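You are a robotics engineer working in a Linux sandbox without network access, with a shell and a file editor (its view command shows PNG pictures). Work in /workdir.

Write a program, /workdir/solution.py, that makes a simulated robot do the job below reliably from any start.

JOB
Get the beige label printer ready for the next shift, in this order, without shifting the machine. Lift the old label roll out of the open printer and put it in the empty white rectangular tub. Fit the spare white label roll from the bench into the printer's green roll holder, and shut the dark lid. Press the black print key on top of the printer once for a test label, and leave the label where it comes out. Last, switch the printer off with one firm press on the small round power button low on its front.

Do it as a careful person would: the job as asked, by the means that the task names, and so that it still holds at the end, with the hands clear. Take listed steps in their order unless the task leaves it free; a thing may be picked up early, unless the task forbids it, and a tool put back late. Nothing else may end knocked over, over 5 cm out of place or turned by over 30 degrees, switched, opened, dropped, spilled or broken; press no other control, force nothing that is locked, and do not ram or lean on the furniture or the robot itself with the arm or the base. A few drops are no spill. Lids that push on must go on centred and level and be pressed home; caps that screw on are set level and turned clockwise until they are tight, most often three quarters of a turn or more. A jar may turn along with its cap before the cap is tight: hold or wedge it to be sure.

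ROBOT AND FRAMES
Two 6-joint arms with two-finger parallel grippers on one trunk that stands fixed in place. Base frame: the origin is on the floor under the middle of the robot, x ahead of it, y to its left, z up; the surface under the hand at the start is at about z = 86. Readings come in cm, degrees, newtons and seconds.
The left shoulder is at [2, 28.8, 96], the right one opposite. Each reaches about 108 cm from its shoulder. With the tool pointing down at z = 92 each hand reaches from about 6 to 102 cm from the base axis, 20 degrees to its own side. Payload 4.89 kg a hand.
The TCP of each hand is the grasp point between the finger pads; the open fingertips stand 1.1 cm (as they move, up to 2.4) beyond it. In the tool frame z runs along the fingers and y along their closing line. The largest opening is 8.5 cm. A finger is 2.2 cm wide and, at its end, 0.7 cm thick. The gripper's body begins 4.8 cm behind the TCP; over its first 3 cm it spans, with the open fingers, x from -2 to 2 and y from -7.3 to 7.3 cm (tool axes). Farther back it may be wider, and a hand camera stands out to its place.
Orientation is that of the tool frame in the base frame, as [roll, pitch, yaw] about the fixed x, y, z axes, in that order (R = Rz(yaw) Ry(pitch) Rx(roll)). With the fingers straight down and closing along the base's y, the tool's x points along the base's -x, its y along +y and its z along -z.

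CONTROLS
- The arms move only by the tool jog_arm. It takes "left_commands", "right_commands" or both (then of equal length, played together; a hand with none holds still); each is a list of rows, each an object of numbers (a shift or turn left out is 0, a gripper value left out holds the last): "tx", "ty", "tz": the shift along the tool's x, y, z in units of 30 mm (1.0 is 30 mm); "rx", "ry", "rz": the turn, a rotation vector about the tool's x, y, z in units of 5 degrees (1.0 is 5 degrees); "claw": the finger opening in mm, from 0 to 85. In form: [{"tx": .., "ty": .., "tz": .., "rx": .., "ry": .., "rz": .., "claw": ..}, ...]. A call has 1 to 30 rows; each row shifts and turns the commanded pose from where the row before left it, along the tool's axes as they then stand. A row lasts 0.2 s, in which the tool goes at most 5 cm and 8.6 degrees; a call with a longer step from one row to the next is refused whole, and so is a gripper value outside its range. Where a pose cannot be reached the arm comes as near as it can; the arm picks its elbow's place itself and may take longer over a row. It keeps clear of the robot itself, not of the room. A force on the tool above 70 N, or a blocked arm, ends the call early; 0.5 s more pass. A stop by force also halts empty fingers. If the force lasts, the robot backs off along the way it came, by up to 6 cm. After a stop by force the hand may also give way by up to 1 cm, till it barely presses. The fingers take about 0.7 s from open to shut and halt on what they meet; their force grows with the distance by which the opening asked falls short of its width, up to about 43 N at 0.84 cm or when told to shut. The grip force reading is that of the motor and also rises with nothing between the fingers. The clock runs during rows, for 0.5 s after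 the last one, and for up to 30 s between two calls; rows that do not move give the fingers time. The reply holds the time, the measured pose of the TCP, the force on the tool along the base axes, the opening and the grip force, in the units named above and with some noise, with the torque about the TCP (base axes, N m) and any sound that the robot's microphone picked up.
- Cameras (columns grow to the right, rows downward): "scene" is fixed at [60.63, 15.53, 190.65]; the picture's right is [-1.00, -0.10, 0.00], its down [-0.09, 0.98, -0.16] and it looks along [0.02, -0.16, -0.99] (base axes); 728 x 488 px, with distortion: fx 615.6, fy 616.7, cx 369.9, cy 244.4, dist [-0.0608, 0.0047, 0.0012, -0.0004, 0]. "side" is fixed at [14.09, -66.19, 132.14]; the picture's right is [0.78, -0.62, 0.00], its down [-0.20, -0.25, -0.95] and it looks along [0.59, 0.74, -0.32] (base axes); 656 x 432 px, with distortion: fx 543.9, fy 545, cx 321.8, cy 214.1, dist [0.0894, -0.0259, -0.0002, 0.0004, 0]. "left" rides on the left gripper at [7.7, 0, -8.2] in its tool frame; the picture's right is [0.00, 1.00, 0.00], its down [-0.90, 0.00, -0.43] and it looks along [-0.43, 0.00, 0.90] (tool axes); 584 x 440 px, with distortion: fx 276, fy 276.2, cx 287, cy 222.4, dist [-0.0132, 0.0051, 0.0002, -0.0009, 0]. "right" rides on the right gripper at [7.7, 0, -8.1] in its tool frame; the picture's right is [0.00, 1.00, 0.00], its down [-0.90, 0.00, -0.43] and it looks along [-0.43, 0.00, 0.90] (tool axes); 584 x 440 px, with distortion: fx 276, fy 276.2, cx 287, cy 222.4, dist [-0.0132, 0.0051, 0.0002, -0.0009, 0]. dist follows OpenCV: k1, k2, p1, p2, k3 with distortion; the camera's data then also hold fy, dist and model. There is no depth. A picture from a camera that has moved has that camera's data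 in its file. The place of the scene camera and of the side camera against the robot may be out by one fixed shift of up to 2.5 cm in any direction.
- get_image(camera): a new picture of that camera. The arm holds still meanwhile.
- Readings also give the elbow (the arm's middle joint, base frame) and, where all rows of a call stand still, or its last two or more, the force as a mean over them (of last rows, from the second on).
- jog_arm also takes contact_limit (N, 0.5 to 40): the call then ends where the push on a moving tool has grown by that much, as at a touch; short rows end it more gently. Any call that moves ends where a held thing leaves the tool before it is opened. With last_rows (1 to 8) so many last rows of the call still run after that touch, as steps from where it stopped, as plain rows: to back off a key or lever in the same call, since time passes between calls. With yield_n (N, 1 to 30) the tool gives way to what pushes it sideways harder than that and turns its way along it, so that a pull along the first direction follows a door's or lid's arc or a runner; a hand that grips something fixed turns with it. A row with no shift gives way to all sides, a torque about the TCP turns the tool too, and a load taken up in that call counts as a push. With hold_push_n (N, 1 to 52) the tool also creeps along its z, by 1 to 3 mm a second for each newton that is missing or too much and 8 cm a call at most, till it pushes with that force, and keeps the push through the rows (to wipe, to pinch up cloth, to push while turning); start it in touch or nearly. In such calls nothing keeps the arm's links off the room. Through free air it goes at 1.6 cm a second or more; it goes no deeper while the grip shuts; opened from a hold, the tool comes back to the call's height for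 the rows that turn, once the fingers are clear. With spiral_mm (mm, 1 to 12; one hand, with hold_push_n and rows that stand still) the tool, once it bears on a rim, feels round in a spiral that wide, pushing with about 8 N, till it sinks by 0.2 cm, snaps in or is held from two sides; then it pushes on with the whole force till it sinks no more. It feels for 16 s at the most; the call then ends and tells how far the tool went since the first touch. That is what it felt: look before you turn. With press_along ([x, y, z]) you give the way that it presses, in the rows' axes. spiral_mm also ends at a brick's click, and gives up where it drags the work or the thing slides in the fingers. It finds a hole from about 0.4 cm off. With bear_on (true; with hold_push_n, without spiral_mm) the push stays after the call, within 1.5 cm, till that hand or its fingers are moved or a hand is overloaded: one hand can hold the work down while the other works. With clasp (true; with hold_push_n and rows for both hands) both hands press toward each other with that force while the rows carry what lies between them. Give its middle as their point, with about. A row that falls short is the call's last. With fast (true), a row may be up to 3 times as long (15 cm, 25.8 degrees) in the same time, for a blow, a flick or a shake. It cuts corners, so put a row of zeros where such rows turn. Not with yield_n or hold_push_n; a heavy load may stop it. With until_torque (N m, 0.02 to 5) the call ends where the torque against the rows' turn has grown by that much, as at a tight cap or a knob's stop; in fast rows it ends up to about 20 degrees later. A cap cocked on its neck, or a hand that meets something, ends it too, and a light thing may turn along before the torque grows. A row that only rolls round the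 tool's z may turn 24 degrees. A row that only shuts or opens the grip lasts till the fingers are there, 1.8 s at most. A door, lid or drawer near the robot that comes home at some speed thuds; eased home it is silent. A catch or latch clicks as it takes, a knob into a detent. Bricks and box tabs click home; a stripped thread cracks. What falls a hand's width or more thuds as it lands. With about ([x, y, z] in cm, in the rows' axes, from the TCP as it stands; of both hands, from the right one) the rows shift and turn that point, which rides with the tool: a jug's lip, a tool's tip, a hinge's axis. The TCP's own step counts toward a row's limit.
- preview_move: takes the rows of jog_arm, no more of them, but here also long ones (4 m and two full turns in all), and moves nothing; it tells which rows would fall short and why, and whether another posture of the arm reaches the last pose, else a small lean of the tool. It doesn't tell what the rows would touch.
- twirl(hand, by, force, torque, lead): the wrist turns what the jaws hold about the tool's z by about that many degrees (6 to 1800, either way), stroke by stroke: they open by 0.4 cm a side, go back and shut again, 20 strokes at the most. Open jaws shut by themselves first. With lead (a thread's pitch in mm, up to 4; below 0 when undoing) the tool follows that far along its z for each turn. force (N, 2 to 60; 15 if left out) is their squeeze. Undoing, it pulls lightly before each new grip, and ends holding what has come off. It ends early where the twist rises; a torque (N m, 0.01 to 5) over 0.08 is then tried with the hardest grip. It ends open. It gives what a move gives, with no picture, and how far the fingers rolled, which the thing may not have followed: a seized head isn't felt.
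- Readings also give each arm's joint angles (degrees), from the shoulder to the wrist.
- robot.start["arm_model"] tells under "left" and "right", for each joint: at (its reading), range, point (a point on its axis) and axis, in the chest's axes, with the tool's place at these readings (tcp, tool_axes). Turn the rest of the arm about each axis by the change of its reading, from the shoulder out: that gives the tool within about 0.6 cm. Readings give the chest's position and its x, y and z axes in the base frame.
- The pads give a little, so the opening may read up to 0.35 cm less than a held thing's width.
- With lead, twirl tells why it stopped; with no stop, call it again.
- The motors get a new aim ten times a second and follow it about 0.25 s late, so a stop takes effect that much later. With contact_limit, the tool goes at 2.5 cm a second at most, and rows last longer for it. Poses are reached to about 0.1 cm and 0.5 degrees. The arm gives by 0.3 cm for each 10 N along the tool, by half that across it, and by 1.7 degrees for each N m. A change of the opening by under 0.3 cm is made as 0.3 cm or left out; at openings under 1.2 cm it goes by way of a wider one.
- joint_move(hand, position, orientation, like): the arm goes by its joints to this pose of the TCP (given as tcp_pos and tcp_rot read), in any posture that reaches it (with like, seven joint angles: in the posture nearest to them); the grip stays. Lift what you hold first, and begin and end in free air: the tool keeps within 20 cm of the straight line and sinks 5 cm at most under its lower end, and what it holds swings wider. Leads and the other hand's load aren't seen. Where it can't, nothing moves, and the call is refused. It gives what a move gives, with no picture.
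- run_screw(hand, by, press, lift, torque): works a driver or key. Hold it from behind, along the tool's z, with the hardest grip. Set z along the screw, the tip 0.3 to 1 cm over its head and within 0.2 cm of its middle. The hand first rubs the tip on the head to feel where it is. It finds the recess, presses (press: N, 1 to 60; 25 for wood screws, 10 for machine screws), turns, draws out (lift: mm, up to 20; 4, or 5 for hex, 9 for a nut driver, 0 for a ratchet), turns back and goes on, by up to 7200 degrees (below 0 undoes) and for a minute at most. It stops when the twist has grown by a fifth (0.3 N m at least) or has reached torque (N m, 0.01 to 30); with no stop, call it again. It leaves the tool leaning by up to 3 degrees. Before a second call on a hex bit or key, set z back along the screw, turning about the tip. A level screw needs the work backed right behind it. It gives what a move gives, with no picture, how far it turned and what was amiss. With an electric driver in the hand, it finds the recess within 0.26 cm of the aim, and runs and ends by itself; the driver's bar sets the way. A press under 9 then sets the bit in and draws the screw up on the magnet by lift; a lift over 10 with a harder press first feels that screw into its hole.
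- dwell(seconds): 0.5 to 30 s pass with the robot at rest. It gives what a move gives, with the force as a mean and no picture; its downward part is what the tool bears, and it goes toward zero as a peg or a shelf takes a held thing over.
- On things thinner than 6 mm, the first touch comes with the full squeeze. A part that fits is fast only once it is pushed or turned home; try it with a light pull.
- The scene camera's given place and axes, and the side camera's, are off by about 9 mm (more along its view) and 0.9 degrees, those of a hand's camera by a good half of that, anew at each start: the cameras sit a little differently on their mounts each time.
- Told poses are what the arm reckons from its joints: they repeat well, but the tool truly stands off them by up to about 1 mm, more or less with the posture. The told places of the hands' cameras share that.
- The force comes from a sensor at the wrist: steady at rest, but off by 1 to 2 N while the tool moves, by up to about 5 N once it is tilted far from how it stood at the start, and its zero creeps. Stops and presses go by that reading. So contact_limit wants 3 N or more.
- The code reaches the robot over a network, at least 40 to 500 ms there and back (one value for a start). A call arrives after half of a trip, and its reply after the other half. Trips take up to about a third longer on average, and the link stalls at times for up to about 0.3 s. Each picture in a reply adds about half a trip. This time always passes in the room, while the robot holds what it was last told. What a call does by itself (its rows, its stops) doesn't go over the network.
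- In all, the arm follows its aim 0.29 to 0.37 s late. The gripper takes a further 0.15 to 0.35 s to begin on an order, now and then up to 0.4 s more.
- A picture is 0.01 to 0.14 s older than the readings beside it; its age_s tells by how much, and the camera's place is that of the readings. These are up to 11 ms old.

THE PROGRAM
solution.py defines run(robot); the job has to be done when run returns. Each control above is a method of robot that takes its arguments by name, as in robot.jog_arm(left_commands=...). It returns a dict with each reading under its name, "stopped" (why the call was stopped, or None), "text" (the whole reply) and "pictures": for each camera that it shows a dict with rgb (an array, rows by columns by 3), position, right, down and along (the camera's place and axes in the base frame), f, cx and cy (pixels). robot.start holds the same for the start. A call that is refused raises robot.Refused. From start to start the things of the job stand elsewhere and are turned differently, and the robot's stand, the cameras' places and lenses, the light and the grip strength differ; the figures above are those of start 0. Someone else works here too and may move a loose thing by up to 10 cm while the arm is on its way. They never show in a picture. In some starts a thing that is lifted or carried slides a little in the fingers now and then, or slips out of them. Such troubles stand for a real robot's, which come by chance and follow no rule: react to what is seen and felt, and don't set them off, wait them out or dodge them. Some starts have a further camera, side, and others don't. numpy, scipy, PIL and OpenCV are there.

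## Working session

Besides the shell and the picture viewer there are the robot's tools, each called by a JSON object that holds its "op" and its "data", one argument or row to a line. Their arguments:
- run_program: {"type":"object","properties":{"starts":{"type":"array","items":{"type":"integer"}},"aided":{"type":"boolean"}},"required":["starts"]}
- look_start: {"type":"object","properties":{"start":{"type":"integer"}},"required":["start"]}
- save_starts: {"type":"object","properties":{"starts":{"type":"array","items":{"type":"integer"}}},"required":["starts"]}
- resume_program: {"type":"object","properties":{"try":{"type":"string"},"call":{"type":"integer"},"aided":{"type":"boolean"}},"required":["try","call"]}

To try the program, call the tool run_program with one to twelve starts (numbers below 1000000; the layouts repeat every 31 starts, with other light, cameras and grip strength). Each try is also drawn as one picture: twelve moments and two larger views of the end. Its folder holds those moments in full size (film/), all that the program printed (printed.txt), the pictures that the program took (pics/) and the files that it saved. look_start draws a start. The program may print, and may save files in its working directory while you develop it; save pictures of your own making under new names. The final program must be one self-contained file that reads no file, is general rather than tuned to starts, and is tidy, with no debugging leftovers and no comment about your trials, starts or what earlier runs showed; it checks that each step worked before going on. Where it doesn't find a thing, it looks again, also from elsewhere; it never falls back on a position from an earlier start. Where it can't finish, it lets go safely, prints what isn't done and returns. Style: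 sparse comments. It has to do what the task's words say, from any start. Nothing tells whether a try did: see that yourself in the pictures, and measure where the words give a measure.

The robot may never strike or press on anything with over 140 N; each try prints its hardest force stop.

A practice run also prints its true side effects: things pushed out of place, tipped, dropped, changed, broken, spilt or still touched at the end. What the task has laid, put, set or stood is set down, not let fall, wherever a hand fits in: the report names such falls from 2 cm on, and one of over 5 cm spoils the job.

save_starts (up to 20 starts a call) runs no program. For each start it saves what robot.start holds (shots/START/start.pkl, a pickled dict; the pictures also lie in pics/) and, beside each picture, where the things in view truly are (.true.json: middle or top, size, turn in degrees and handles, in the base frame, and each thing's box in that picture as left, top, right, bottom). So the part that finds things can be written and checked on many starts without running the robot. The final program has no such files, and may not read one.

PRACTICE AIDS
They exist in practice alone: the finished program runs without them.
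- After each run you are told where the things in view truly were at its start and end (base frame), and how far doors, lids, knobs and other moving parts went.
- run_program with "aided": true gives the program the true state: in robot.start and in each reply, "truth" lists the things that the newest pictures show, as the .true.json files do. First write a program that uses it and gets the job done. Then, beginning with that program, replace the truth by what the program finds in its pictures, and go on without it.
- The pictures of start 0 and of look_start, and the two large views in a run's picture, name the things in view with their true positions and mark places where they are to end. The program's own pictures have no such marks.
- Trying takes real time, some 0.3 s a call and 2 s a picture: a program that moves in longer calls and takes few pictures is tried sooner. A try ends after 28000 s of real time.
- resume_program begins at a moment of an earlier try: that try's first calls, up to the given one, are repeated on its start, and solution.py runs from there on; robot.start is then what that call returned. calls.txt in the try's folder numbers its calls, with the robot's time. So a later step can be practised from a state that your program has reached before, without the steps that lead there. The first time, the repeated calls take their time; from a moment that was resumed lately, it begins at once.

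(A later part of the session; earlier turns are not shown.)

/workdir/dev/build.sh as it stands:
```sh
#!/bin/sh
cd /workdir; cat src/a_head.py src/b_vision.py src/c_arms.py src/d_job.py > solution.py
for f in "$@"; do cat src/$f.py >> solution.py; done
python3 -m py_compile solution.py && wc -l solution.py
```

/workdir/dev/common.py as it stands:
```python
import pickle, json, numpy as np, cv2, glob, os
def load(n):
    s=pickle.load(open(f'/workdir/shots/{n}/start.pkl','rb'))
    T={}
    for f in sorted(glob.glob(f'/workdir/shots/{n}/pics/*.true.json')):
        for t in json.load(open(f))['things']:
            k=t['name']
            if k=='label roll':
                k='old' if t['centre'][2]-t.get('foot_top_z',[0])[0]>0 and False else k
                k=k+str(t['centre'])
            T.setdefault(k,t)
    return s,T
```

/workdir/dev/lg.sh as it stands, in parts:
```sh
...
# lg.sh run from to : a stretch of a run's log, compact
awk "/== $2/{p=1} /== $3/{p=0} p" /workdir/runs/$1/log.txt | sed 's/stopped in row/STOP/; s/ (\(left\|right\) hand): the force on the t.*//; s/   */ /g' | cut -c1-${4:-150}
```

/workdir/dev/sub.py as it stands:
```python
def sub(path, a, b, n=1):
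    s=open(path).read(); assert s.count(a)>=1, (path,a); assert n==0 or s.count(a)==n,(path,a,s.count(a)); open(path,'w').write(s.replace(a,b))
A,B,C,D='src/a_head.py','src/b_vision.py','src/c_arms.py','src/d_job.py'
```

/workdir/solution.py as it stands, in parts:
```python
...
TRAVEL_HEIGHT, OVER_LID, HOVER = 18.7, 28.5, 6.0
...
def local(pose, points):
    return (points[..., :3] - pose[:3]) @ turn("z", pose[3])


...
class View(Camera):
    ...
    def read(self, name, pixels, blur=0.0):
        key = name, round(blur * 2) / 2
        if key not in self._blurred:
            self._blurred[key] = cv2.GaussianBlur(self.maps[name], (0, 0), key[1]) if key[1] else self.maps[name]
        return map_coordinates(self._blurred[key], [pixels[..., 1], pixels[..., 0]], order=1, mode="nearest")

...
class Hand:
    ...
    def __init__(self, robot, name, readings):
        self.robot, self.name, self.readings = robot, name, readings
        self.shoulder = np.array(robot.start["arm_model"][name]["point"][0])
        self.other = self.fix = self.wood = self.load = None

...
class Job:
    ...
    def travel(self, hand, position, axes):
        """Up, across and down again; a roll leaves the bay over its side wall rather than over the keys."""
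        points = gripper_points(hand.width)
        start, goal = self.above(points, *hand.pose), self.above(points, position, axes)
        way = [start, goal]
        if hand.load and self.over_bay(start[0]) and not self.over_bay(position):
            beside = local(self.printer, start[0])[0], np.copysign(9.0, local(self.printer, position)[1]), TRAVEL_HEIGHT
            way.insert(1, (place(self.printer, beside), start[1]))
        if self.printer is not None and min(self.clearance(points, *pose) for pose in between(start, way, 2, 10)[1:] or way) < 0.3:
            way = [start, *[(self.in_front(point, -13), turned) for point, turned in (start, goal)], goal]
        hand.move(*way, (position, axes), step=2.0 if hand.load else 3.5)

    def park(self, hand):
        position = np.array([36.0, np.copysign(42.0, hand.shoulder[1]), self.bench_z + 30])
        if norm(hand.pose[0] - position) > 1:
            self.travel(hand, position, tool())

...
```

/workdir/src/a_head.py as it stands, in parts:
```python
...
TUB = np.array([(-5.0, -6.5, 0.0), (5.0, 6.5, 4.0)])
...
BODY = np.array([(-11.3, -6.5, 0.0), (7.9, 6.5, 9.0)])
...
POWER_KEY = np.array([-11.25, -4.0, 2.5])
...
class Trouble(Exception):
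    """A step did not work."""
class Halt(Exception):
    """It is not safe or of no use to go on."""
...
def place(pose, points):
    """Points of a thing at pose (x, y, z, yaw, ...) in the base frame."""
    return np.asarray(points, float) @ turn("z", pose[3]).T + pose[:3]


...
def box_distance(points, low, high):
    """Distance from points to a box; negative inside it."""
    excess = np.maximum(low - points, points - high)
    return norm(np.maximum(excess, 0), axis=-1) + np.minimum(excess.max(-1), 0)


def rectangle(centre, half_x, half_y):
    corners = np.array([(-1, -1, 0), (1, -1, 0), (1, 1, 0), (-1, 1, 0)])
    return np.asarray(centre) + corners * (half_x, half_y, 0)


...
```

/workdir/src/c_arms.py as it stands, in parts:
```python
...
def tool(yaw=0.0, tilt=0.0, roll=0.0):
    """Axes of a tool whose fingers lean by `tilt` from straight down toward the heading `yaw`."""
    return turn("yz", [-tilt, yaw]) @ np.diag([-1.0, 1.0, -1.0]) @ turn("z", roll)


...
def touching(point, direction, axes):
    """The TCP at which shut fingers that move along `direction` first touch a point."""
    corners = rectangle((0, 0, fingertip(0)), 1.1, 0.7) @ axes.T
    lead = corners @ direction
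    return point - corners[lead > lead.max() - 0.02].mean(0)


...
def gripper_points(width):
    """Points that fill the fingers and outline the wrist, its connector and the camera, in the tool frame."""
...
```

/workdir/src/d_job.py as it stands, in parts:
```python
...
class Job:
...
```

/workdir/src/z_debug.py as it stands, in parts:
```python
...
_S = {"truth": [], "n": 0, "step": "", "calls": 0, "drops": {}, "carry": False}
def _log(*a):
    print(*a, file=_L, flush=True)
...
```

```bash
cd /workdir && python3 - <<'E'
import glob,re,collections,numpy as np
V=collections.defaultdict(list)
for f in sorted(glob.glob('runs/01[6-9]*/log.txt')+glob.glob('runs/02*/log.txt')):
    n=collections.Counter()
    for l in open(f):
        m=re.search(r'darker_than_panel: (\d+) (\S+)',l)
        if m: n[m[1]]+=1; V[m[1],n[m[1]]].append(float(m[2]))
        m=re.search(r'(find_printer|find_tub|find_rolls): \[[^]]*\] s(\S+)(?: \| \[[^]]*\] s(\S+))?',l)
        if m and m[1]!='find_rolls':
            V[m[1],'best'].append(float(m[2]))
            if m[3]: V[m[1],'second'].append(float(m[3]))
for k in sorted(V,key=str): print(k,len(V[k]),np.percentile(V[k],[0,2,10,50,90,98,100]).round(2))
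E
cat > src/z_tub.py <<'E'
def _seek_tub(self, hand, f=Job.seek_tub):
    f(self, hand)
    if hand.load and not _S.get("moved"):
        _S["moved"] = True; r = _S["rng"]; a = r.uniform(0, 6.28); d = r.choice([2.5, 3.5, 4.5, 6, 8])
        self.tub = self.tub + [d * np.cos(a), d * np.sin(a), 0, r.uniform(-35, 35)]; _log("  FAKE", d, self.tub)
Job.seek_tub = _seek_tub
Job.fit_spare_roll = lambda self, hand: (_ for _ in ()).throw(Halt("enough"))
E
dev/build.sh z_debug z_tub
```

```text
('10', 1) 43 [-0.23 -0.2  -0.19 -0.15 -0.11 -0.07 -0.05]
('10', 2) 43 [1.17 1.19 1.21 1.24 1.27 1.3  1.31]
('30', 1) 43 [0.42 0.45 0.47 0.49 0.55 0.58 0.59]
('40', 1) 43 [0.79 0.79 0.8  0.81 0.83 0.84 0.84]
('40', 2) 43 [0.03 0.04 0.06 0.09 0.11 0.12 0.14]
('find_printer', 'best') 670 [0.01 0.02 0.39 0.57 0.73 0.82 0.88]
('find_printer', 'second') 670 [0.   0.   0.01 0.02 0.05 0.1  0.24]
('find_tub', 'best') 323 [0.   0.   0.37 0.95 0.98 0.98 0.99]
('find_tub', 'second') 323 [0.   0.   0.   0.   0.   0.1  0.23]
1241 solution.py
```

{"op": "run_program", "data": {
  "starts": [64,65,66,67,68,69,70,71],
  "aided": true
}}

```text
start 64: the program ran to its end; ended at 155 s after 85 calls; force stops 0; side effects: none; picture: runs/023_start64/film.png
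truly, at the start (base frame, cm): label roll middle [84.7, 10.0, 90.4], turned -90.0 degrees; sorting tub top [63.9, -21.3, 86.2], turned -177.0 degrees; label roll middle [67.3, 26.0, 89.5], turned -90.0 degrees; printer lid middle [91.7, 10.0, 102.6], turned to 78.0 degrees (shut 0.0, open 105.0); print key middle [75.5, 6.0, 94.7], slid to -0.0 (shut 0.0, open 0.2); printer power key middle [73.5, 6.0, 88.5], slid to -0.0 (shut 0.0, open 0.2); label printer middle [82.2, 10.0, 90.7], turned -90.0 degrees; jar lid middle [82.0, 27.0, 93.1], turned -90.0 degrees
truly, at the end (base frame, cm): label roll middle [63.1, -21.0, 89.9], turned -84.0 degrees; sorting tub top [63.2, -21.1, 86.2], turned -174.0 degrees; label roll middle [67.3, 26.0, 89.5], turned -90.0 degrees; label roll bay top [85.0, 10.0, 86.8], turned -90.0 degrees; printer lid middle [91.7, 10.0, 102.6], turned to 78.0 degrees (shut 0.0, open 105.0); print key middle [75.5, 6.0, 94.7], slid to -0.0 (shut 0.0, open 0.2); printer power key middle [73.5, 6.0, 88.5], slid to -0.0 (shut 0.0, open 0.2); label printer middle [82.2, 10.0, 90.7], turned -90.0 degrees; sponge middle [45.0, -52.0, 87.6]; sorting tub middle [63.2, -21.1, 88.0], turned -174.0 degrees
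truly, parts that move: printer lid turns from 0 (shut) to 105 (open) degrees: 78 at the start, 78 to 78 on the way, 78 at the end; print key slides from 0 (shut) to 2 (open) mm: -0 at the start, -0 to -0 on the way, -0 at the end; printer power key slides from 0 (shut) to 2 (open) mm: -0 at the start, -0 to -0 on the way, -0 at the end; power strip switch turns from -12 (shut) to 12 (open) degrees: 12 at the start, 12 to 12 on the way, 12 at the end
Trouble: the roll met something on its way down.
Trouble: enough.
Not done: fit the spare roll; shut the lid; print a test label; switch the printer off

start 65: the program ran to its end; ended at 120 s after 79 calls; force stops 0; side effects: none; picture: runs/023_start65/film.png
truly, at the start (base frame, cm): label roll middle [79.7, 5.0, 90.4], turned -90.0 degrees; sorting tub top [75.4, -34.8, 86.2], turned 3.0 degrees; label roll middle [62.3, 21.0, 89.5], turned -90.0 degrees; printer lid middle [86.7, 5.0, 102.6], turned to 78.0 degrees (shut 0.0, open 105.0); print key middle [70.5, 1.0, 94.7], slid to -0.0 (shut 0.0, open 0.2); printer power key middle [68.5, 1.0, 88.5], slid to -0.0 (shut 0.0, open 0.2); label printer middle [77.2, 5.0, 90.7], turned -90.0 degrees
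truly, at the end (base frame, cm): label roll middle [74.9, -34.8, 89.9], turned -86.0 degrees; sorting tub top [75.4, -34.8, 86.2], turned 4.0 degrees; label roll middle [62.3, 21.0, 89.5], turned -90.0 degrees; label roll bay top [80.0, 5.0, 86.8], turned -90.0 degrees; printer lid middle [86.7, 5.0, 102.6], turned to 78.0 degrees (shut 0.0, open 105.0); print key middle [70.5, 1.0, 94.7], slid to -0.0 (shut 0.0, open 0.2); printer power key middle [68.5, 1.0, 88.5], slid to -0.0 (shut 0.0, open 0.2); label printer middle [77.2, 5.0, 90.7], turned -90.0 degrees; sponge middle [40.0, -57.0, 87.6]
truly, parts that move: printer lid turns from 0 (shut) to 105 (open) degrees: 78 at the start, 78 to 78 on the way, 78 at the end; print key slides from 0 (shut) to 2 (open) mm: -0 at the start, -0 to -0 on the way, -0 at the end; printer power key slides from 0 (shut) to 2 (open) mm: -0 at the start, -0 to -0 on the way, -0 at the end; spray bottle trigger turns from 0 (shut) to 20 (open) degrees: -0 at the start, -0 to -0 on the way, -0 at the end; power strip switch turns from -12 (shut) to 12 (open) degrees: 12 at the start, 12 to 12 on the way, 12 at the end
Trouble: the roll met something on its way down.
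Trouble: enough.
Not done: fit the spare roll; shut the lid; print a test label; switch the printer off

start 66: the program ran to its end; ended at 118 s after 85 calls; force stops 0; side effects: none; picture: runs/023_start66/film.png
truly, at the start (base frame, cm): label roll middle [84.7, 15.0, 90.4], turned -90.0 degrees; sorting tub top [74.4, -11.4, 86.2], turned 85.0 degrees; label roll middle [67.3, 31.0, 89.5], turned -90.0 degrees; printer lid middle [91.7, 15.0, 102.6], turned to 78.0 degrees (shut 0.0, open 105.0); print key middle [75.5, 11.0, 94.7], slid to -0.0 (shut 0.0, open 0.2); label printer middle [82.2, 15.0, 90.7], turned -90.0 degrees; sorting tub middle [74.4, -11.4, 88.0], turned 85.0 degrees
truly, at the end (base frame, cm): label roll middle [73.2, -11.3, 90.0], turned -95.0 degrees; sorting tub top [74.4, -11.4, 86.2], turned 85.0 degrees; label roll middle [67.3, 31.0, 89.5], turned -90.0 degrees; label roll bay top [85.0, 15.0, 86.8], turned -90.0 degrees; printer lid middle [91.7, 15.0, 102.6], turned to 78.0 degrees (shut 0.0, open 105.0); print key middle [75.5, 11.0, 94.7], slid to -0.0 (shut 0.0, open 0.2); printer power key middle [73.5, 11.0, 88.5], slid to -0.0 (shut 0.0, open 0.2); label printer middle [82.2, 15.0, 90.7], turned -90.0 degrees; sponge middle [45.0, -47.0, 87.6]
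truly, parts that move: printer lid turns from 0 (shut) to 105 (open) degrees: 78 at the start, 78 to 78 on the way, 78 at the end; print key slides from 0 (shut) to 2 (open) mm: -0 at the start, -0 to -0 on the way, -0 at the end; printer power key slides from 0 (shut) to 2 (open) mm: -0 at the start, -0 to -0 on the way, -0 at the end; spray bottle trigger turns from 0 (shut) to 20 (open) degrees: -0 at the start, -0 to -0 on the way, -0 at the end; power strip switch turns from -12 (shut) to 12 (open) degrees: 12 at the start, 12 to 12 on the way, 12 at the end; top left drawer slides from 0 (shut) to 420 (open) mm: 0 at the start, 0 to 0 on the way, 0 at the end
Trouble: the roll met something on its way down.
Trouble: enough.
Not done: fit the spare roll; shut the lid; print a test label; switch the printer off

start 67: the program ran to its end; ended at 138 s after 76 calls; force stops 0; side effects: none; picture: runs/023_start67/film.png
truly, at the start (base frame, cm): label roll middle [79.7, 10.0, 90.4], turned -90.0 degrees; sorting tub top [64.5, -10.4, 86.2], turned 102.0 degrees; label roll middle [62.3, 26.0, 89.5], turned -90.0 degrees; printer lid middle [86.7, 10.0, 102.6], turned to 78.0 degrees (shut 0.0, open 105.0); print key middle [70.5, 6.0, 94.7], slid to -0.0 (shut 0.0, open 0.2); printer power key middle [68.5, 6.0, 88.5], slid to -0.0 (shut 0.0, open 0.2); label printer middle [77.2, 10.0, 90.7], turned -90.0 degrees
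truly, at the end (base frame, cm): label roll middle [64.1, -10.4, 89.9], turned -78.0 degrees; sorting tub top [64.5, -10.4, 86.2], turned 102.0 degrees; label roll middle [62.3, 26.0, 89.5], turned -90.0 degrees; label roll bay top [80.0, 10.0, 86.8], turned -90.0 degrees; printer lid middle [86.7, 10.0, 102.6], turned to 78.0 degrees (shut 0.0, open 105.0); print key middle [70.5, 6.0, 94.7], slid to -0.0 (shut 0.0, open 0.2); printer power key middle [68.5, 6.0, 88.5], slid to -0.0 (shut 0.0, open 0.2); label printer middle [77.2, 10.0, 90.7], turned -90.0 degrees; sponge middle [40.0, -52.0, 87.6]
truly, parts that move: printer lid turns from 0 (shut) to 105 (open) degrees: 78 at the start, 78 to 78 on the way, 78 at the end; print key slides from 0 (shut) to 2 (open) mm: -0 at the start, -0 to -0 on the way, -0 at the end; printer power key slides from 0 (shut) to 2 (open) mm: -0 at the start, -0 to -0 on the way, -0 at the end; power strip switch turns from -12 (shut) to 12 (open) degrees: 12 at the start, 12 to 12 on the way, 12 at the end; spray bottle trigger turns from 0 (shut) to 20 (open) degrees: -0 at the start, -0 to -0 on the way, -0 at the end
Trouble: the roll met something on its way down.
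Trouble: enough.
Not done: fit the spare roll; shut the lid; print a test label; switch the printer off

start 68: the program ran to its end; ended at 158 s after 87 calls; force stops 0; side effects: none; picture: runs/023_start68/film.png
truly, at the start (base frame, cm): label roll middle [79.7, 5.0, 90.4], turned -90.0 degrees; sorting tub top [62.2, -26.5, 86.2], turned 10.0 degrees; label roll middle [62.3, 21.0, 89.5], turned -90.0 degrees; printer lid middle [86.7, 5.0, 102.6], turned to 78.0 degrees (shut 0.0, open 105.0); print key middle [70.5, 1.0, 94.7], slid to -0.0 (shut 0.0, open 0.2); printer power key middle [68.5, 1.0, 88.5], slid to -0.0 (shut 0.0, open 0.2); label printer middle [77.2, 5.0, 90.7], turned -90.0 degrees
truly, at the end (base frame, cm): label roll middle [61.8, -26.5, 89.9], turned -80.0 degrees; label roll middle [62.3, 21.0, 89.5], turned -90.0 degrees; label roll bay top [80.0, 5.0, 86.8], turned -90.0 degrees; printer lid middle [86.7, 5.0, 102.6], turned to 78.0 degrees (shut 0.0, open 105.0); print key middle [70.5, 1.0, 94.7], slid to -0.0 (shut 0.0, open 0.2); printer power key middle [68.5, 1.0, 88.5], slid to -0.0 (shut 0.0, open 0.2); label printer middle [77.2, 5.0, 90.7], turned -90.0 degrees; sponge middle [40.0, -57.0, 87.6]; sorting tub middle [62.2, -26.5, 88.0], turned 10.0 degrees
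truly, parts that move: printer lid turns from 0 (shut) to 105 (open) degrees: 78 at the start, 78 to 78 on the way, 78 at the end; print key slides from 0 (shut) to 2 (open) mm: -0 at the start, -0 to -0 on the way, -0 at the end; printer power key slides from 0 (shut) to 2 (open) mm: -0 at the start, -0 to -0 on the way, -0 at the end; spray bottle trigger turns from 0 (shut) to 20 (open) degrees: -0 at the start, -0 to -0 on the way, -0 at the end; power strip switch turns from -12 (shut) to 12 (open) degrees: 12 at the start, 12 to 12 on the way, 12 at the end
Trouble: the roll met something on its way down.
Trouble: enough.
Not done: fit the spare roll; shut the lid; print a test label; switch the printer off

start 69: the program ran to its end; ended at 150 s after 85 calls; force stops 0; side effects: none; picture: runs/023_start69/film.png
truly, at the start (base frame, cm): label roll middle [84.7, 10.0, 90.4], turned -90.0 degrees; sorting tub top [71.5, -18.5, 86.2], turned -146.0 degrees; label roll middle [67.3, 26.0, 89.5], turned -90.0 degrees; printer lid middle [91.7, 10.0, 102.6], turned to 78.0 degrees (shut 0.0, open 105.0); print key middle [75.5, 6.0, 94.7], slid to -0.0 (shut 0.0, open 0.2); printer power key middle [73.5, 6.0, 88.5], slid to -0.0 (shut 0.0, open 0.2); label printer middle [82.2, 10.0, 90.7], turned -90.0 degrees
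truly, at the end (base frame, cm): label roll middle [71.6, -18.7, 89.9], turned -56.0 degrees; label roll middle [67.3, 26.0, 89.5], turned -90.0 degrees; label roll bay top [85.0, 10.0, 86.8], turned -90.0 degrees; printer lid middle [91.7, 10.0, 102.6], turned to 78.0 degrees (shut 0.0, open 105.0); print key middle [75.5, 6.0, 94.7], slid to -0.0 (shut 0.0, open 0.2); printer power key middle [73.5, 6.0, 88.5], slid to -0.0 (shut 0.0, open 0.2); label printer middle [82.2, 10.0, 90.7], turned -90.0 degrees; sponge middle [45.0, -52.0, 87.6]
truly, parts that move: printer lid turns from 0 (shut) to 105 (open) degrees: 78 at the start, 78 to 78 on the way, 78 at the end; print key slides from 0 (shut) to 2 (open) mm: -0 at the start, -0 to -0 on the way, -0 at the end; printer power key slides from 0 (shut) to 2 (open) mm: -0 at the start, -0 to -0 on the way, -0 at the end; spray bottle trigger turns from 0 (shut) to 20 (open) degrees: -0 at the start, -0 to -0 on the way, -0 at the end; power strip switch turns from -12 (shut) to 12 (open) degrees: 12 at the start, 12 to 12 on the way, 12 at the end; top left drawer slides from 0 (shut) to 420 (open) mm: 0 at the start, 0 to 0 on the way, 0 at the end
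Trouble: the roll met something on its way down.
Trouble: enough.
Not done: fit the spare roll; shut the lid; print a test label; switch the printer off

start 70: the program ran to its end; ended at 184 s after 110 calls; force stops 0; side effects: none; picture: runs/023_start70/film.png
truly, at the start (base frame, cm): label roll middle [79.7, 10.0, 90.4], turned -90.0 degrees; sorting tub top [57.6, -30.3, 86.2], turned -48.0 degrees; label roll middle [62.3, 26.0, 89.5], turned -90.0 degrees; printer lid middle [86.7, 10.0, 102.6], turned to 78.0 degrees (shut 0.0, open 105.0); print key middle [70.5, 6.0, 94.7], slid to -0.0 (shut 0.0, open 0.2); printer power key middle [68.5, 6.0, 88.5], slid to -0.0 (shut 0.0, open 0.2); label printer middle [77.2, 10.0, 90.7], turned -90.0 degrees
truly, at the end (base frame, cm): label roll middle [58.4, -29.5, 90.0], turned -48.0 degrees; sorting tub top [57.6, -30.3, 86.2], turned -48.0 degrees; label roll middle [62.3, 26.0, 89.5], turned -90.0 degrees; label roll bay top [80.0, 10.0, 86.8], turned -90.0 degrees; printer lid middle [86.7, 10.0, 102.6], turned to 78.0 degrees (shut 0.0, open 105.0); print key middle [70.5, 6.0, 94.7], slid to -0.0 (shut 0.0, open 0.2); printer power key middle [68.5, 6.0, 88.5], slid to -0.0 (shut 0.0, open 0.2); label printer middle [77.2, 10.0, 90.7], turned -90.0 degrees; sponge middle [40.0, -52.0, 87.6]; sorting tub middle [57.6, -30.3, 88.0], turned -48.0 degrees
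truly, parts that move: printer lid turns from 0 (shut) to 105 (open) degrees: 78 at the start, 78 to 78 on the way, 78 at the end; print key slides from 0 (shut) to 2 (open) mm: -0 at the start, -0 to -0 on the way, -0 at the end; printer power key slides from 0 (shut) to 2 (open) mm: -0 at the start, -0 to -0 on the way, -0 at the end; power strip switch turns from -12 (shut) to 12 (open) degrees: 12 at the start, 12 to 12 on the way, 12 at the end; spray bottle trigger turns from 0 (shut) to 20 (open) degrees: -0 at the start, -0 to -0 on the way, -0 at the end
Trouble: the roll slipped out of the fingers.
Trouble: the roll met something on its way down.
Trouble: enough.
Not done: fit the spare roll; shut the lid; print a test label; switch the printer off

start 71: the program ran to its end; ended at 125 s after 83 calls; force stops 0; side effects: none; picture: runs/023_start71/film.png
truly, at the start (base frame, cm): label roll middle [79.7, 15.0, 90.4], turned -90.0 degrees; sorting tub top [64.3, -12.9, 86.2], turned 54.0 degrees; label roll middle [62.3, 31.0, 89.5], turned -90.0 degrees; printer lid middle [86.7, 15.0, 102.6], turned to 78.0 degrees (shut 0.0, open 105.0); print key middle [70.5, 11.0, 94.7], slid to -0.0 (shut 0.0, open 0.2); printer power key middle [68.5, 11.0, 88.5], slid to -0.0 (shut 0.0, open 0.2); label printer middle [77.2, 15.0, 90.7], turned -90.0 degrees
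truly, at the end (base frame, cm): label roll middle [64.6, -12.4, 89.9], turned -36.0 degrees; sorting tub top [64.4, -12.9, 86.2], turned 54.0 degrees; label roll middle [62.3, 31.0, 89.5], turned -90.0 degrees; label roll bay top [80.0, 15.0, 86.8], turned -90.0 degrees; printer lid middle [86.7, 15.0, 102.6], turned to 78.0 degrees (shut 0.0, open 105.0); print key middle [70.5, 11.0, 94.7], slid to -0.0 (shut 0.0, open 0.2); printer power key middle [68.5, 11.0, 88.5], slid to -0.0 (shut 0.0, open 0.2); label printer middle [77.2, 15.0, 90.7], turned -90.0 degrees; sponge middle [40.0, -47.0, 87.6]; bagged spoon middle [68.4, -55.0, 86.7], turned -70.0 degrees
truly, parts that move: printer lid turns from 0 (shut) to 105 (open) degrees: 78 at the start, 78 to 78 on the way, 78 at the end; print key slides from 0 (shut) to 2 (open) mm: -0 at the start, -0 to -0 on the way, -0 at the end; printer power key slides from 0 (shut) to 2 (open) mm: -0 at the start, -0 to -0 on the way, -0 at the end; power strip switch turns from -12 (shut) to 12 (open) degrees: 12 at the start, 12 to 12 on the way, 12 at the end; top left drawer slides from 0 (shut) to 420 (open) mm: 0 at the start, 0 to 0 on the way, 0 at the end
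Trouble: the roll met something on its way down.
Trouble: enough.
Not done: fit the spare roll; shut the lid; print a test label; switch the printer off
```

```bash
cd /workdir && cat > src/z_quit.py <<'E'
def _pick(self, hand, roll, views, f=Job.pick):
    f(self, hand, roll, views)
    if _S["rng"].random() < 0.5 or hand.name == "left":
        if hand.name == "left": Job.lay_aside = lambda self, hand: (_ for _ in ()).throw(Trouble("no room"))
        raise Halt("enough")
Job.pick = _pick
E
dev/build.sh z_debug z_quit; grep -h "find_printer.*| .* s0.\(1[5-9]\|2\)" runs/01[6-9]*/log.txt runs/02*/log.txt | head
```

```text
1240 solution.py
   find_printer: [87.35  8.21 85.96 -2.05] s0.35 | [ 88.26 -32.25  85.96  29.19] s0.15
   find_printer: [87.33  8.22 85.97 -2.11] s0.35 | [ 88.22 -32.23  85.97  29.18] s0.15
   find_printer: [85.34 16.65 85.99  0.01] s0.52 | [89.21 16.53 85.99 52.89] s0.15
   find_printer: [83.77  8.25 86.04 -1.47] s0.34 | [106.63 -27.17  86.04  49.99] s0.24
   find_printer: [87.78 11.84 86.01 -0.78] s0.37 | [ 75.18  13.87  86.01 -49.7 ] s0.15
   find_printer: [85.74 -0.1  85.98 -0.17] s0.40 | [ 87.13 -31.84  85.98  49.  ] s0.17
```

{"op": "run_program", "data": {
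  "starts": [72,73,74],
  "aided": true
}}

```text
start 72: the program ran to its end; ended at 101 s after 63 calls; force stops 0; side effects: none; picture: runs/024_start72/film.png
truly, at the start (base frame, cm): label roll middle [84.7, 10.0, 90.4], turned -90.0 degrees; sorting tub top [69.4, -15.0, 86.2], turned -42.0 degrees; label roll middle [67.3, 26.0, 89.5], turned -90.0 degrees; printer lid middle [91.7, 10.0, 102.6], turned to 78.0 degrees (shut 0.0, open 105.0); print key middle [75.5, 6.0, 94.7], slid to -0.0 (shut 0.0, open 0.2); printer power key middle [73.5, 6.0, 88.5], slid to -0.0 (shut 0.0, open 0.2); label printer middle [82.2, 10.0, 90.7], turned -90.0 degrees
truly, at the end (base frame, cm): label roll middle [84.6, 9.8, 92.5], turned -90.0 degrees; sorting tub top [69.4, -15.0, 86.2], turned -42.0 degrees; label roll middle [67.3, 26.0, 89.5], turned -90.0 degrees; printer lid middle [91.7, 10.0, 102.6], turned to 78.0 degrees (shut 0.0, open 105.0); print key middle [75.5, 6.0, 94.7], slid to -0.0 (shut 0.0, open 0.2); printer power key middle [73.5, 6.0, 88.5], slid to -0.0 (shut 0.0, open 0.2); label printer middle [82.2, 10.0, 90.7], turned -90.0 degrees; sponge middle [45.0, -52.0, 87.6]
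truly, parts that move: printer lid turns from 0 (shut) to 105 (open) degrees: 78 at the start, 78 to 78 on the way, 78 at the end; print key slides from 0 (shut) to 2 (open) mm: -0 at the start, -0 to -0 on the way, -0 at the end; printer power key slides from 0 (shut) to 2 (open) mm: -0 at the start, -0 to -0 on the way, -0 at the end; spray bottle trigger turns from 0 (shut) to 20 (open) degrees: -0 at the start, -0 to -0 on the way, -0 at the end; power strip switch turns from -12 (shut) to 12 (open) degrees: 12 at the start, 12 to 12 on the way, 12 at the end
Trouble: enough.
Not done: put the old roll in the tub; fit the spare roll; shut the lid; print a test label; switch the printer off

start 73: the program ran to its end; ended at 99 s after 60 calls; force stops 0; side effects: none; picture: runs/024_start73/film.png
truly, at the start (base frame, cm): label roll middle [79.7, 15.0, 90.4], turned -90.0 degrees; sorting tub top [66.5, -8.9, 86.2], turned 99.0 degrees; label roll middle [62.3, 31.0, 89.5], turned -90.0 degrees; printer lid middle [86.7, 15.0, 102.6], turned to 78.0 degrees (shut 0.0, open 105.0); print key middle [70.5, 11.0, 94.7], slid to -0.0 (shut 0.0, open 0.2); printer power key middle [68.5, 11.0, 88.5], slid to -0.0 (shut 0.0, open 0.2); label printer middle [77.2, 15.0, 90.7], turned -90.0 degrees; sorting tub middle [66.5, -8.9, 88.0], turned 99.0 degrees
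truly, at the end (base frame, cm): label roll middle [80.3, 15.4, 90.4], turned -90.0 degrees; sorting tub top [66.5, -8.9, 86.2], turned 99.0 degrees; label roll middle [62.3, 31.0, 89.5], turned -90.0 degrees; printer lid middle [86.7, 15.0, 102.6], turned to 77.9 degrees (shut 0.0, open 105.0); print key middle [70.5, 11.0, 94.7], slid to -0.0 (shut 0.0, open 0.2); printer power key middle [68.5, 11.0, 88.5], slid to -0.0 (shut 0.0, open 0.2); label printer middle [77.2, 15.0, 90.7], turned -90.0 degrees; sponge middle [40.0, -47.0, 87.6]; bagged spoon middle [68.4, -55.0, 86.7], turned -70.0 degrees
truly, parts that move: printer lid turns from 0 (shut) to 105 (open) degrees: 78 at the start, 77.9 to 78 on the way, 77.9 at the end; print key slides from 0 (shut) to 2 (open) mm: -0 at the start, -0 to -0 on the way, -0 at the end; printer power key slides from 0 (shut) to 2 (open) mm: -0 at the start, -0 to -0 on the way, -0 at the end; spray bottle trigger turns from 0 (shut) to 20 (open) degrees: -0 at the start, -0 to -0 on the way, -0 at the end; power strip switch turns from -12 (shut) to 12 (open) degrees: 12 at the start, 12 to 12 on the way, 12 at the end
Trouble: enough.
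Not done: put the old roll in the tub; fit the spare roll; shut the lid; print a test label; switch the printer off

start 74: the program ran to its end; ended at 158 s after 97 calls; force stops 0; side effects: none; picture: runs/024_start74/film.png
truly, at the start (base frame, cm): label roll middle [84.7, 15.0, 90.4], turned -90.0 degrees; sorting tub top [60.8, -20.0, 86.2], turned -116.0 degrees; label roll middle [67.3, 31.0, 89.5], turned -90.0 degrees; printer lid middle [91.7, 15.0, 102.6], turned to 78.0 degrees (shut 0.0, open 105.0); print key middle [75.5, 11.0, 94.7], slid to -0.0 (shut 0.0, open 0.2); printer power key middle [73.5, 11.0, 88.5], slid to -0.0 (shut 0.0, open 0.2); label printer middle [82.2, 15.0, 90.7], turned -90.0 degrees
truly, at the end (base frame, cm): label roll middle [60.4, -20.7, 90.0], turned -26.0 degrees; sorting tub top [60.8, -20.0, 86.2], turned -116.0 degrees; label roll middle [67.3, 31.0, 89.5], turned -90.0 degrees; label roll bay top [85.0, 15.0, 86.8], turned -90.0 degrees; printer lid middle [91.7, 15.0, 102.6], turned to 78.0 degrees (shut 0.0, open 105.0); print key middle [75.5, 11.0, 94.7], slid to -0.0 (shut 0.0, open 0.2); printer power key middle [73.5, 11.0, 88.5], slid to -0.0 (shut 0.0, open 0.2); label printer middle [82.2, 15.0, 90.7], turned -90.0 degrees; sponge middle [45.0, -47.0, 87.6]; sorting tub middle [60.8, -20.0, 88.0], turned -116.0 degrees
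truly, parts that move: printer lid turns from 0 (shut) to 105 (open) degrees: 78 at the start, 78 to 78 on the way, 78 at the end; print key slides from 0 (shut) to 2 (open) mm: -0 at the start, -0 to -0 on the way, -0 at the end; printer power key slides from 0 (shut) to 2 (open) mm: -0 at the start, -0 to -0 on the way, -0 at the end; power strip switch turns from -12 (shut) to 12 (open) degrees: 12 at the start, 12 to 12 on the way, 12 at the end
Trouble: enough.
Not done: fit the spare roll; shut the lid; print a test label; switch the printer off
```

```bash
cd /workdir && for s in 72 73 74; do echo $s; tail -14 runs/024_start$s/log.txt | sed 's/   */ /g' | cut -c1-170; done
```

```text
72
 SHORT t: 88.3
left_tcp_pos: [36.02, 42.02, 115.99]
left_tcp_rot: [179.8, -0.2, -180.0]
left_ft_force: [0.1, -0.3, -0.2]
left_moment: [0.06, 0.0, 0.03]
left_gripper_width: 8.52
left_gripper_force: 0.0
left_joint angles: [-26.3, -30.4, 0.0, 109.2, 78.8, 90.3, -26.3]
left_elbow: [-12.89, 31.89, 132.71]
right
 !! the right hand did not get there
 #59 t90.8 right 30 [5] -> [83.74, 13.36, 102.22] F[0.4, -0.6, 0.2] w6.19 stopped in row 9 (right hand): the force on the to 
 #60 t92.5 right 1 [] -> [83.74, 13.36, 102.22] F[0.9, -0.3, 0.0] w8.52 
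real time 168.37781715393066 cpu 18.999623581
73
 SHORT t: 82.3
left_tcp_pos: [35.94, 41.98, 115.92]
left_tcp_rot: [179.7, 0.2, 179.9]
left_ft_force: [0.7, 0.2, -0.4]
left_moment: [-0.03, 0.1, 0.01]
left_gripper_width: 8.52
left_gripper_force: 0.0
left_joint angles: [-26.4, -30.8, 0.0, 109.7, 79.1, 90.1, -26.6]
left_elbow: [-13.21, 31.72, 132.48]
right_t
 !! the right hand did not get there
 #56 t88.8 right 30 [5] -> [78.99, 15.36, 94.08] F[0.7, 1.1, 0.5] w6.19 stopped in row 29 (right hand): the force on the t 
 #57 t90.3 right 1 [] -> [78.99, 15.36, 94.08] F[-0.5, 0.7, 0.1] w8.52 
real time 164.1145977973938 cpu 19.042249376
74
 find_printer: [84.77 14.93 85.98 -0.18] s0.70 | [94.26 29.14 85.98 61.76] s0.01
 v23 #81 left [ 69.33 36.04 104.64] | 
 v24 #84 left [ 69.21 26. 104.7 ] | 
 find_rolls: [67.39 31. 89.54 -0. -1. -0.01] s0.56 | [82.17 31.94 91.75 -0.77 -0.01 -0.63] s0.16
 choose: [67.07 31. 93.04] z[ 0.17 -0. -0.98] y[0. 1. 0.] [0.28 0. 3.47] 6.2
 #86 t135.7 left 1 [] -> [69.2, 26.02, 104.7] F[0.0, 0.2, 0.3] w7.64 
 v25 #89 left [67. 30.99 98.96] | 
 fit_roll: [67.29 30.96 89.58 -0. -1. 0. ] s0.65
 #90 t142.7 left 13 [6] -> [67.12, 31.0, 93.06] F[0.5, -0.3, 0.7] w7.64 
 #91 t144.9 left 1 [] -> [67.1, 30.99, 93.07] F[0.6, -0.5, 0.8] w6.21 
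 #93 t148.3 left 7 [9] -> [67.16, 31.03, 96.02] F[0.0, 0.3, -2.1] w6.21 
 #94 t151.0 left 27 [5] -> [67.13, 31.01, 93.07] F[0.5, -0.4, -1.2] w6.21 stopped in row 10 (left hand): the force on the to 
 #95 t152.5 left 1 [] -> [67.13, 31.02, 93.1] F[0.2, -0.4, 0.6] w8.51 
real time 255.53098034858704 cpu 26.192585817
```

```bash
cd /workdir && for s in 72 73; do echo $s; grep -v "^left_\|^right\|^chest" runs/024_start$s/log.txt | tail -13 | sed 's/   */ /g' | cut -c1-170; tail -14 runs/024_start$s/calls.txt | tr '\n' ';'; done; ls runs/024_start73 runs/024_start73/film
```

```text
72
 choose: [84.02 9.93 93.97] z[ 0.41 -0. -0.91] y[0. 1. 0.] [0.77 0. 3.58] 6.2
 #48 t71.2 right 1 [] -> [85.01, 4.8, 104.79] F[1.7, 0.6, -0.2] w7.63 
 #51 t77.8 right 13 [6] -> [84.01, 10.05, 94.01] F[0.8, -0.7, 0.2] w7.63 
 #52 t80.1 right 1 [] -> [84.01, 10.03, 94.02] F[0.8, -0.2, 0.3] w6.19 
 #54 t83.4 right 7 [9] -> [84.06, 10.0, 97.02] F[0.2, -0.3, -2.2] w6.19 
== lay_aside t 83.4 call 54
 SHORT t: 86.0
 SHORT t: 87.0
 SHORT t: 88.3
 !! the right hand did not get there
 #59 t90.8 right 30 [5] -> [83.74, 13.36, 102.22] F[0.4, -0.6, 0.2] w6.19 stopped in row 9 (right hand): the force on the to 
 #60 t92.5 right 1 [] -> [83.74, 13.36, 102.22] F[0.9, -0.3, 0.0] w8.52 
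real time 168.37781715393066 cpu 18.999623581
50 74.4 s jog_arm;51 77.8 s jog_arm;52 80.1 s jog_arm;53 81.2 s jog_arm;54 83.4 s jog_arm;55 83.7 s preview_move;56 86.0 s jog_arm;57 87.0 s jog_arm;58 88.3 s jog_arm;59 90.8 s jog_arm;60 92.5 s jog_arm;61 93.5 s jog_arm;62 99.4 s jog_arm;63 100.7 s jog_arm;73
 choose: [79.22 14.87 93.9 ] z[ 0.29 -0. -0.96] y[0.01 1. 0. ] [0.52 0. 3.54] 6.2
 #45 t65.7 right 1 [] -> [80.19, 9.81, 104.7] F[0.7, 0.4, 1.2] w7.63 
 #48 t72.5 right 14 [6] -> [79.21, 14.96, 93.97] F[-0.5, 1.0, 0.1] w7.6 
 #49 t74.7 right 1 [] -> [79.21, 14.97, 93.99] F[-0.6, 0.8, 0.3] w6.19 
 #51 t78.0 right 7 [9] -> [79.27, 14.93, 96.9] F[-0.6, 0.8, -2.2] w6.19 
== lay_aside t 78.0 call 51
 SHORT t: 80.1
 SHORT t: 81.2
 SHORT t: 82.3
 !! the right hand did not get there
 #56 t88.8 right 30 [5] -> [78.99, 15.36, 94.08] F[0.7, 1.1, 0.5] w6.19 stopped in row 29 (right hand): the force on the t 
 #57 t90.3 right 1 [] -> [78.99, 15.36, 94.08] F[-0.5, 0.7, 0.1] w8.52 
real time 164.1145977973938 cpu 19.042249376
47 68.8 s jog_arm;48 72.5 s jog_arm;49 74.7 s jog_arm;50 75.7 s jog_arm;51 78.0 s jog_arm;52 78.2 s preview_move;53 80.1 s jog_arm;54 81.2 s jog_arm;55 82.3 s jog_arm;56 88.8 s jog_arm;57 90.3 s jog_arm;58 91.3 s jog_arm;59 97.6 s jog_arm;60 98.8 s jog_arm;runs/024_start73:
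calls.txt
film
film.png
log.txt
pics
printed.txt
solution.py
v11.pkl
v12.pkl
v13.pkl
v14.pkl
v15.pkl
v16.pkl
v17.pkl

runs/024_start73/film:
00_0s.png
01_6s.png
02_22s.png
03_28s.png
04_39s.png
05_45s.png
06_55s.png
07_60s.png
08_73s.png
09_78s.png
10_98s.png
11_99s.png
```

```bash
cd /workdir && python3 - <<'E'
exec(open('dev/sub.py').read())
sub(D,'''np.copysign(9.0, local(self.printer, position)[1]), TRAVEL_HEIGHT''','''9.0 * hand.side, TRAVEL_HEIGHT''')
sub(D,'''np.copysign(42.0, hand.shoulder[1])''','''42.0 * hand.side''')
sub(C,'''        self.other = self.fix''','''        self.side = np.sign(self.shoulder[1])
        self.other = self.fix''')
E
dev/build.sh; awk 'length>120{print FILENAME":"FNR": "length}' src/[a-d]*.py; python3 -m pyflakes solution.py 2>&1 | head; python3 - <<'E'
import re,collections
s=open('/workdir/solution.py').read()
names=set(re.findall(r'def (\w+)',s))|set(re.findall(r'\b([A-Z][A-Z_]{2,})\b',s))
c=collections.Counter(re.findall(r'\w+',s))
print([n for n in names if c[n]<2])
for k in re.findall(r'"(\w+)": (?:ramp|blue|yellow|-np)',s): print(k,s.count('"%s"'%k),end='; ')
E
python3 -c "
import pickle
print(pickle.load(open('/workdir/shots/0/start.pkl','rb'))['arm_model']['right']['point'][0])"
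```

```text
1141 solution.py
src/b_vision.py:278: 128
src/b_vision.py:355: 122
src/c_arms.py:45: 121
src/d_job.py:54: 123
src/d_job.py:71: 121
src/d_job.py:85: 131
src/d_job.py:231: 124
src/d_job.py:314: 121
src/d_job.py:380: 122
python3.13: No module named pyflakes
['run', 'MORPH_CLOSE', 'wrap']
white 4; paper 3; cool 4; yellow 6; dark 7; dim 2; cyan 2; [6.0, -42.0, 0.0]
```

```bash
cd /workdir && cat dev/t23.py
```

```text
import sys; sys.path.insert(0,'dev')
from common import load
exec(open('dev/lib.py').read())
L=[]
for n in range(31):
    s,T=load(n); pr=np.array(T['label printer']['centre'])+[2.5,0,0]; tub=T['sorting tub']
    L.append(np.r_[np.array(tub['top'][:2])-pr[:2],0,tub['yaw']])
print({k:v for k,v in T.items() if 'power' in k or 'printer' in k})
L=np.array(L); L=L[L[:,1]>-25.5]
pts=gripper_points(0); R=[]
def ev(yaw,tilt,roll):
    axes=tool(yaw,tilt,roll); pos=touching(POWER_KEY,np.array([1.,0,0]),axes)
    w=pos+pts@axes.T
    if w[:,2].min()<.4: return
    n=w[norm(w-POWER_KEY,axis=1)<8]
    shelf=min(box_distance(n+d,SHELF-(1.2,3.75,1.0),SHELF+(1.2,3.75,.2)).min() for d in ((0,0,0),(-1.2,0,0),(.3,0,0)))
    label=min(box_distance(n+d,np.array([-14.8,-3.1,5.2]),np.array([-11,3.1,6.5])).min() for d in ((0.3,0,0),(-1.2,0,0)))
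    far=norm(w[:,1:]-POWER_KEY[1:],axis=1)>.75
    face=(POWER_KEY[0]-w[far,0]).min()
    if min(shelf,label)<.2: return
    t=min(min(box_distance(local(tb,w),np.r_[-TUB_HALF,0],np.r_[TUB_HALF,4]).min(),box_distance(local(tb,w),np.array([-4,-4,0]),np.array([4,4,7.5])).min()) for tb in L)
    return (yaw,tilt,roll,shelf,label,w[:,2].min(),face,t)
print('now',np.array(ev(45,50,70)))
R=np.array([r for a in itertools.product(range(-10,50,5),range(35,70,5),range(-180,180,10)) if (r:=ev(*a))])
R=R[R[:,6]>.12]
for y in np.unique(R[:,0]):
    r=R[R[:,0]==y]; sc=np.min([r[:,3],r[:,4],r[:,5]-.1,r[:,7]/2.5],axis=0); print(r[np.argsort(-sc)][:3])
```

```bash
cd /workdir && cat > dev/t27.py <<'E'
import sys; sys.path.insert(0,'dev')
from common import load
exec(open('dev/lib.py').read())
L=[]
for n in range(31):
    s,T=load(n); pr=np.array(T['label printer']['centre'])+[2.5,0,0]; tub=T['sorting tub']
    L.append(np.r_[np.array(tub['top'][:2])-pr[:2],0,tub['yaw']])
rng=np.random.default_rng(0); M=[]
for t in L:
    for _ in range(40):
        a=rng.uniform(0,6.28); d=rng.uniform(3,10); m=t+[d*np.cos(a),d*np.sin(a),0,rng.uniform(-40,40)]
        edge=place(m,np.concatenate([np.linspace(p,q,12) for p,q in zip(rectangle((0,0,1),5,6.5),np.roll(rectangle((0,0,1),5,6.5),1,0))]))
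        if box_distance(edge,np.array([-13.5,-6.5,0]),BODY[1]).min()>1: M.append(m)
M=np.array(M); print(len(M)); N=M[box_distance(M[:,:2],np.array([-25,-8]),np.array([-11,0]))<16]; print(len(N))
pts=gripper_points(0)[::3]
def gaps(yaw,tilt,roll,offs):
    axes=tool(yaw,tilt,roll); pos=touching(POWER_KEY,np.array([1.,0,0]),axes)
    O=np.concatenate([np.linspace(a,b,5) for a,b in zip(offs,offs[1:])])
    w=(pos+pts@axes.T+O[:,None]).reshape(-1,3); w=w[w[:,2]<9]
    return np.array([min(box_distance(local(tb,w),*TUB).min(),box_distance(local(tb,w),np.array([-4,-4,0]),np.array([4,4,7.5])).min()) for tb in N])
offs=np.array([(-9,-2,12),(-5,-1,1),(-1.2,0,0),(0,0,0)],float)
G={}
for a in [(20,45,130),(45,50,70),(0,40,90),(0,40,-90),(10,45,140),(-10,40,130),(-20,40,90),(-30,40,90),(0,40,180)]:
    G[a]=g=gaps(*a,offs); print(a,(g<0).sum()/len(M),(g<-1).sum()/len(M))
print(N[G[20,45,130]<0].round()[:12])
E
python3 dev/t27.py
```

```text
1227
244
(20, 45, 130) 0.018744906275468622 0.006519967400162999
(45, 50, 70) 0.09861450692746536 0.05460472697636512
(0, 40, 90) 0.0016299918500407497 0.0
(0, 40, -90) 0.0016299918500407497 0.0
(10, 45, 140) 0.008964955175224124 0.0008149959250203749
(-10, 40, 130) 0.0024449877750611247 0.0008149959250203749
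(-20, 40, 90) 0.0032599837000814994 0.0008149959250203749
(-30, 40, 90) 0.0024449877750611247 0.0008149959250203749
(0, 40, 180) 0.008149959250203748 0.0024449877750611247
[[-21. -15.   0.  80.]
 [-21. -13.   0. 122.]
 [-24. -16.   0.  99.]
 [-23. -17.   0.  63.]
 [-13. -14.   0.  63.]
 [-22. -15.   0.   0.]
 [-17. -14.   0. -12.]
 [-16. -15.   0. -38.]
 [-21. -16.   0.  97.]
 [-25. -18.   0. -18.]
 [-24. -16.   0. -23.]
 [-27. -17.   0. -28.]]
```

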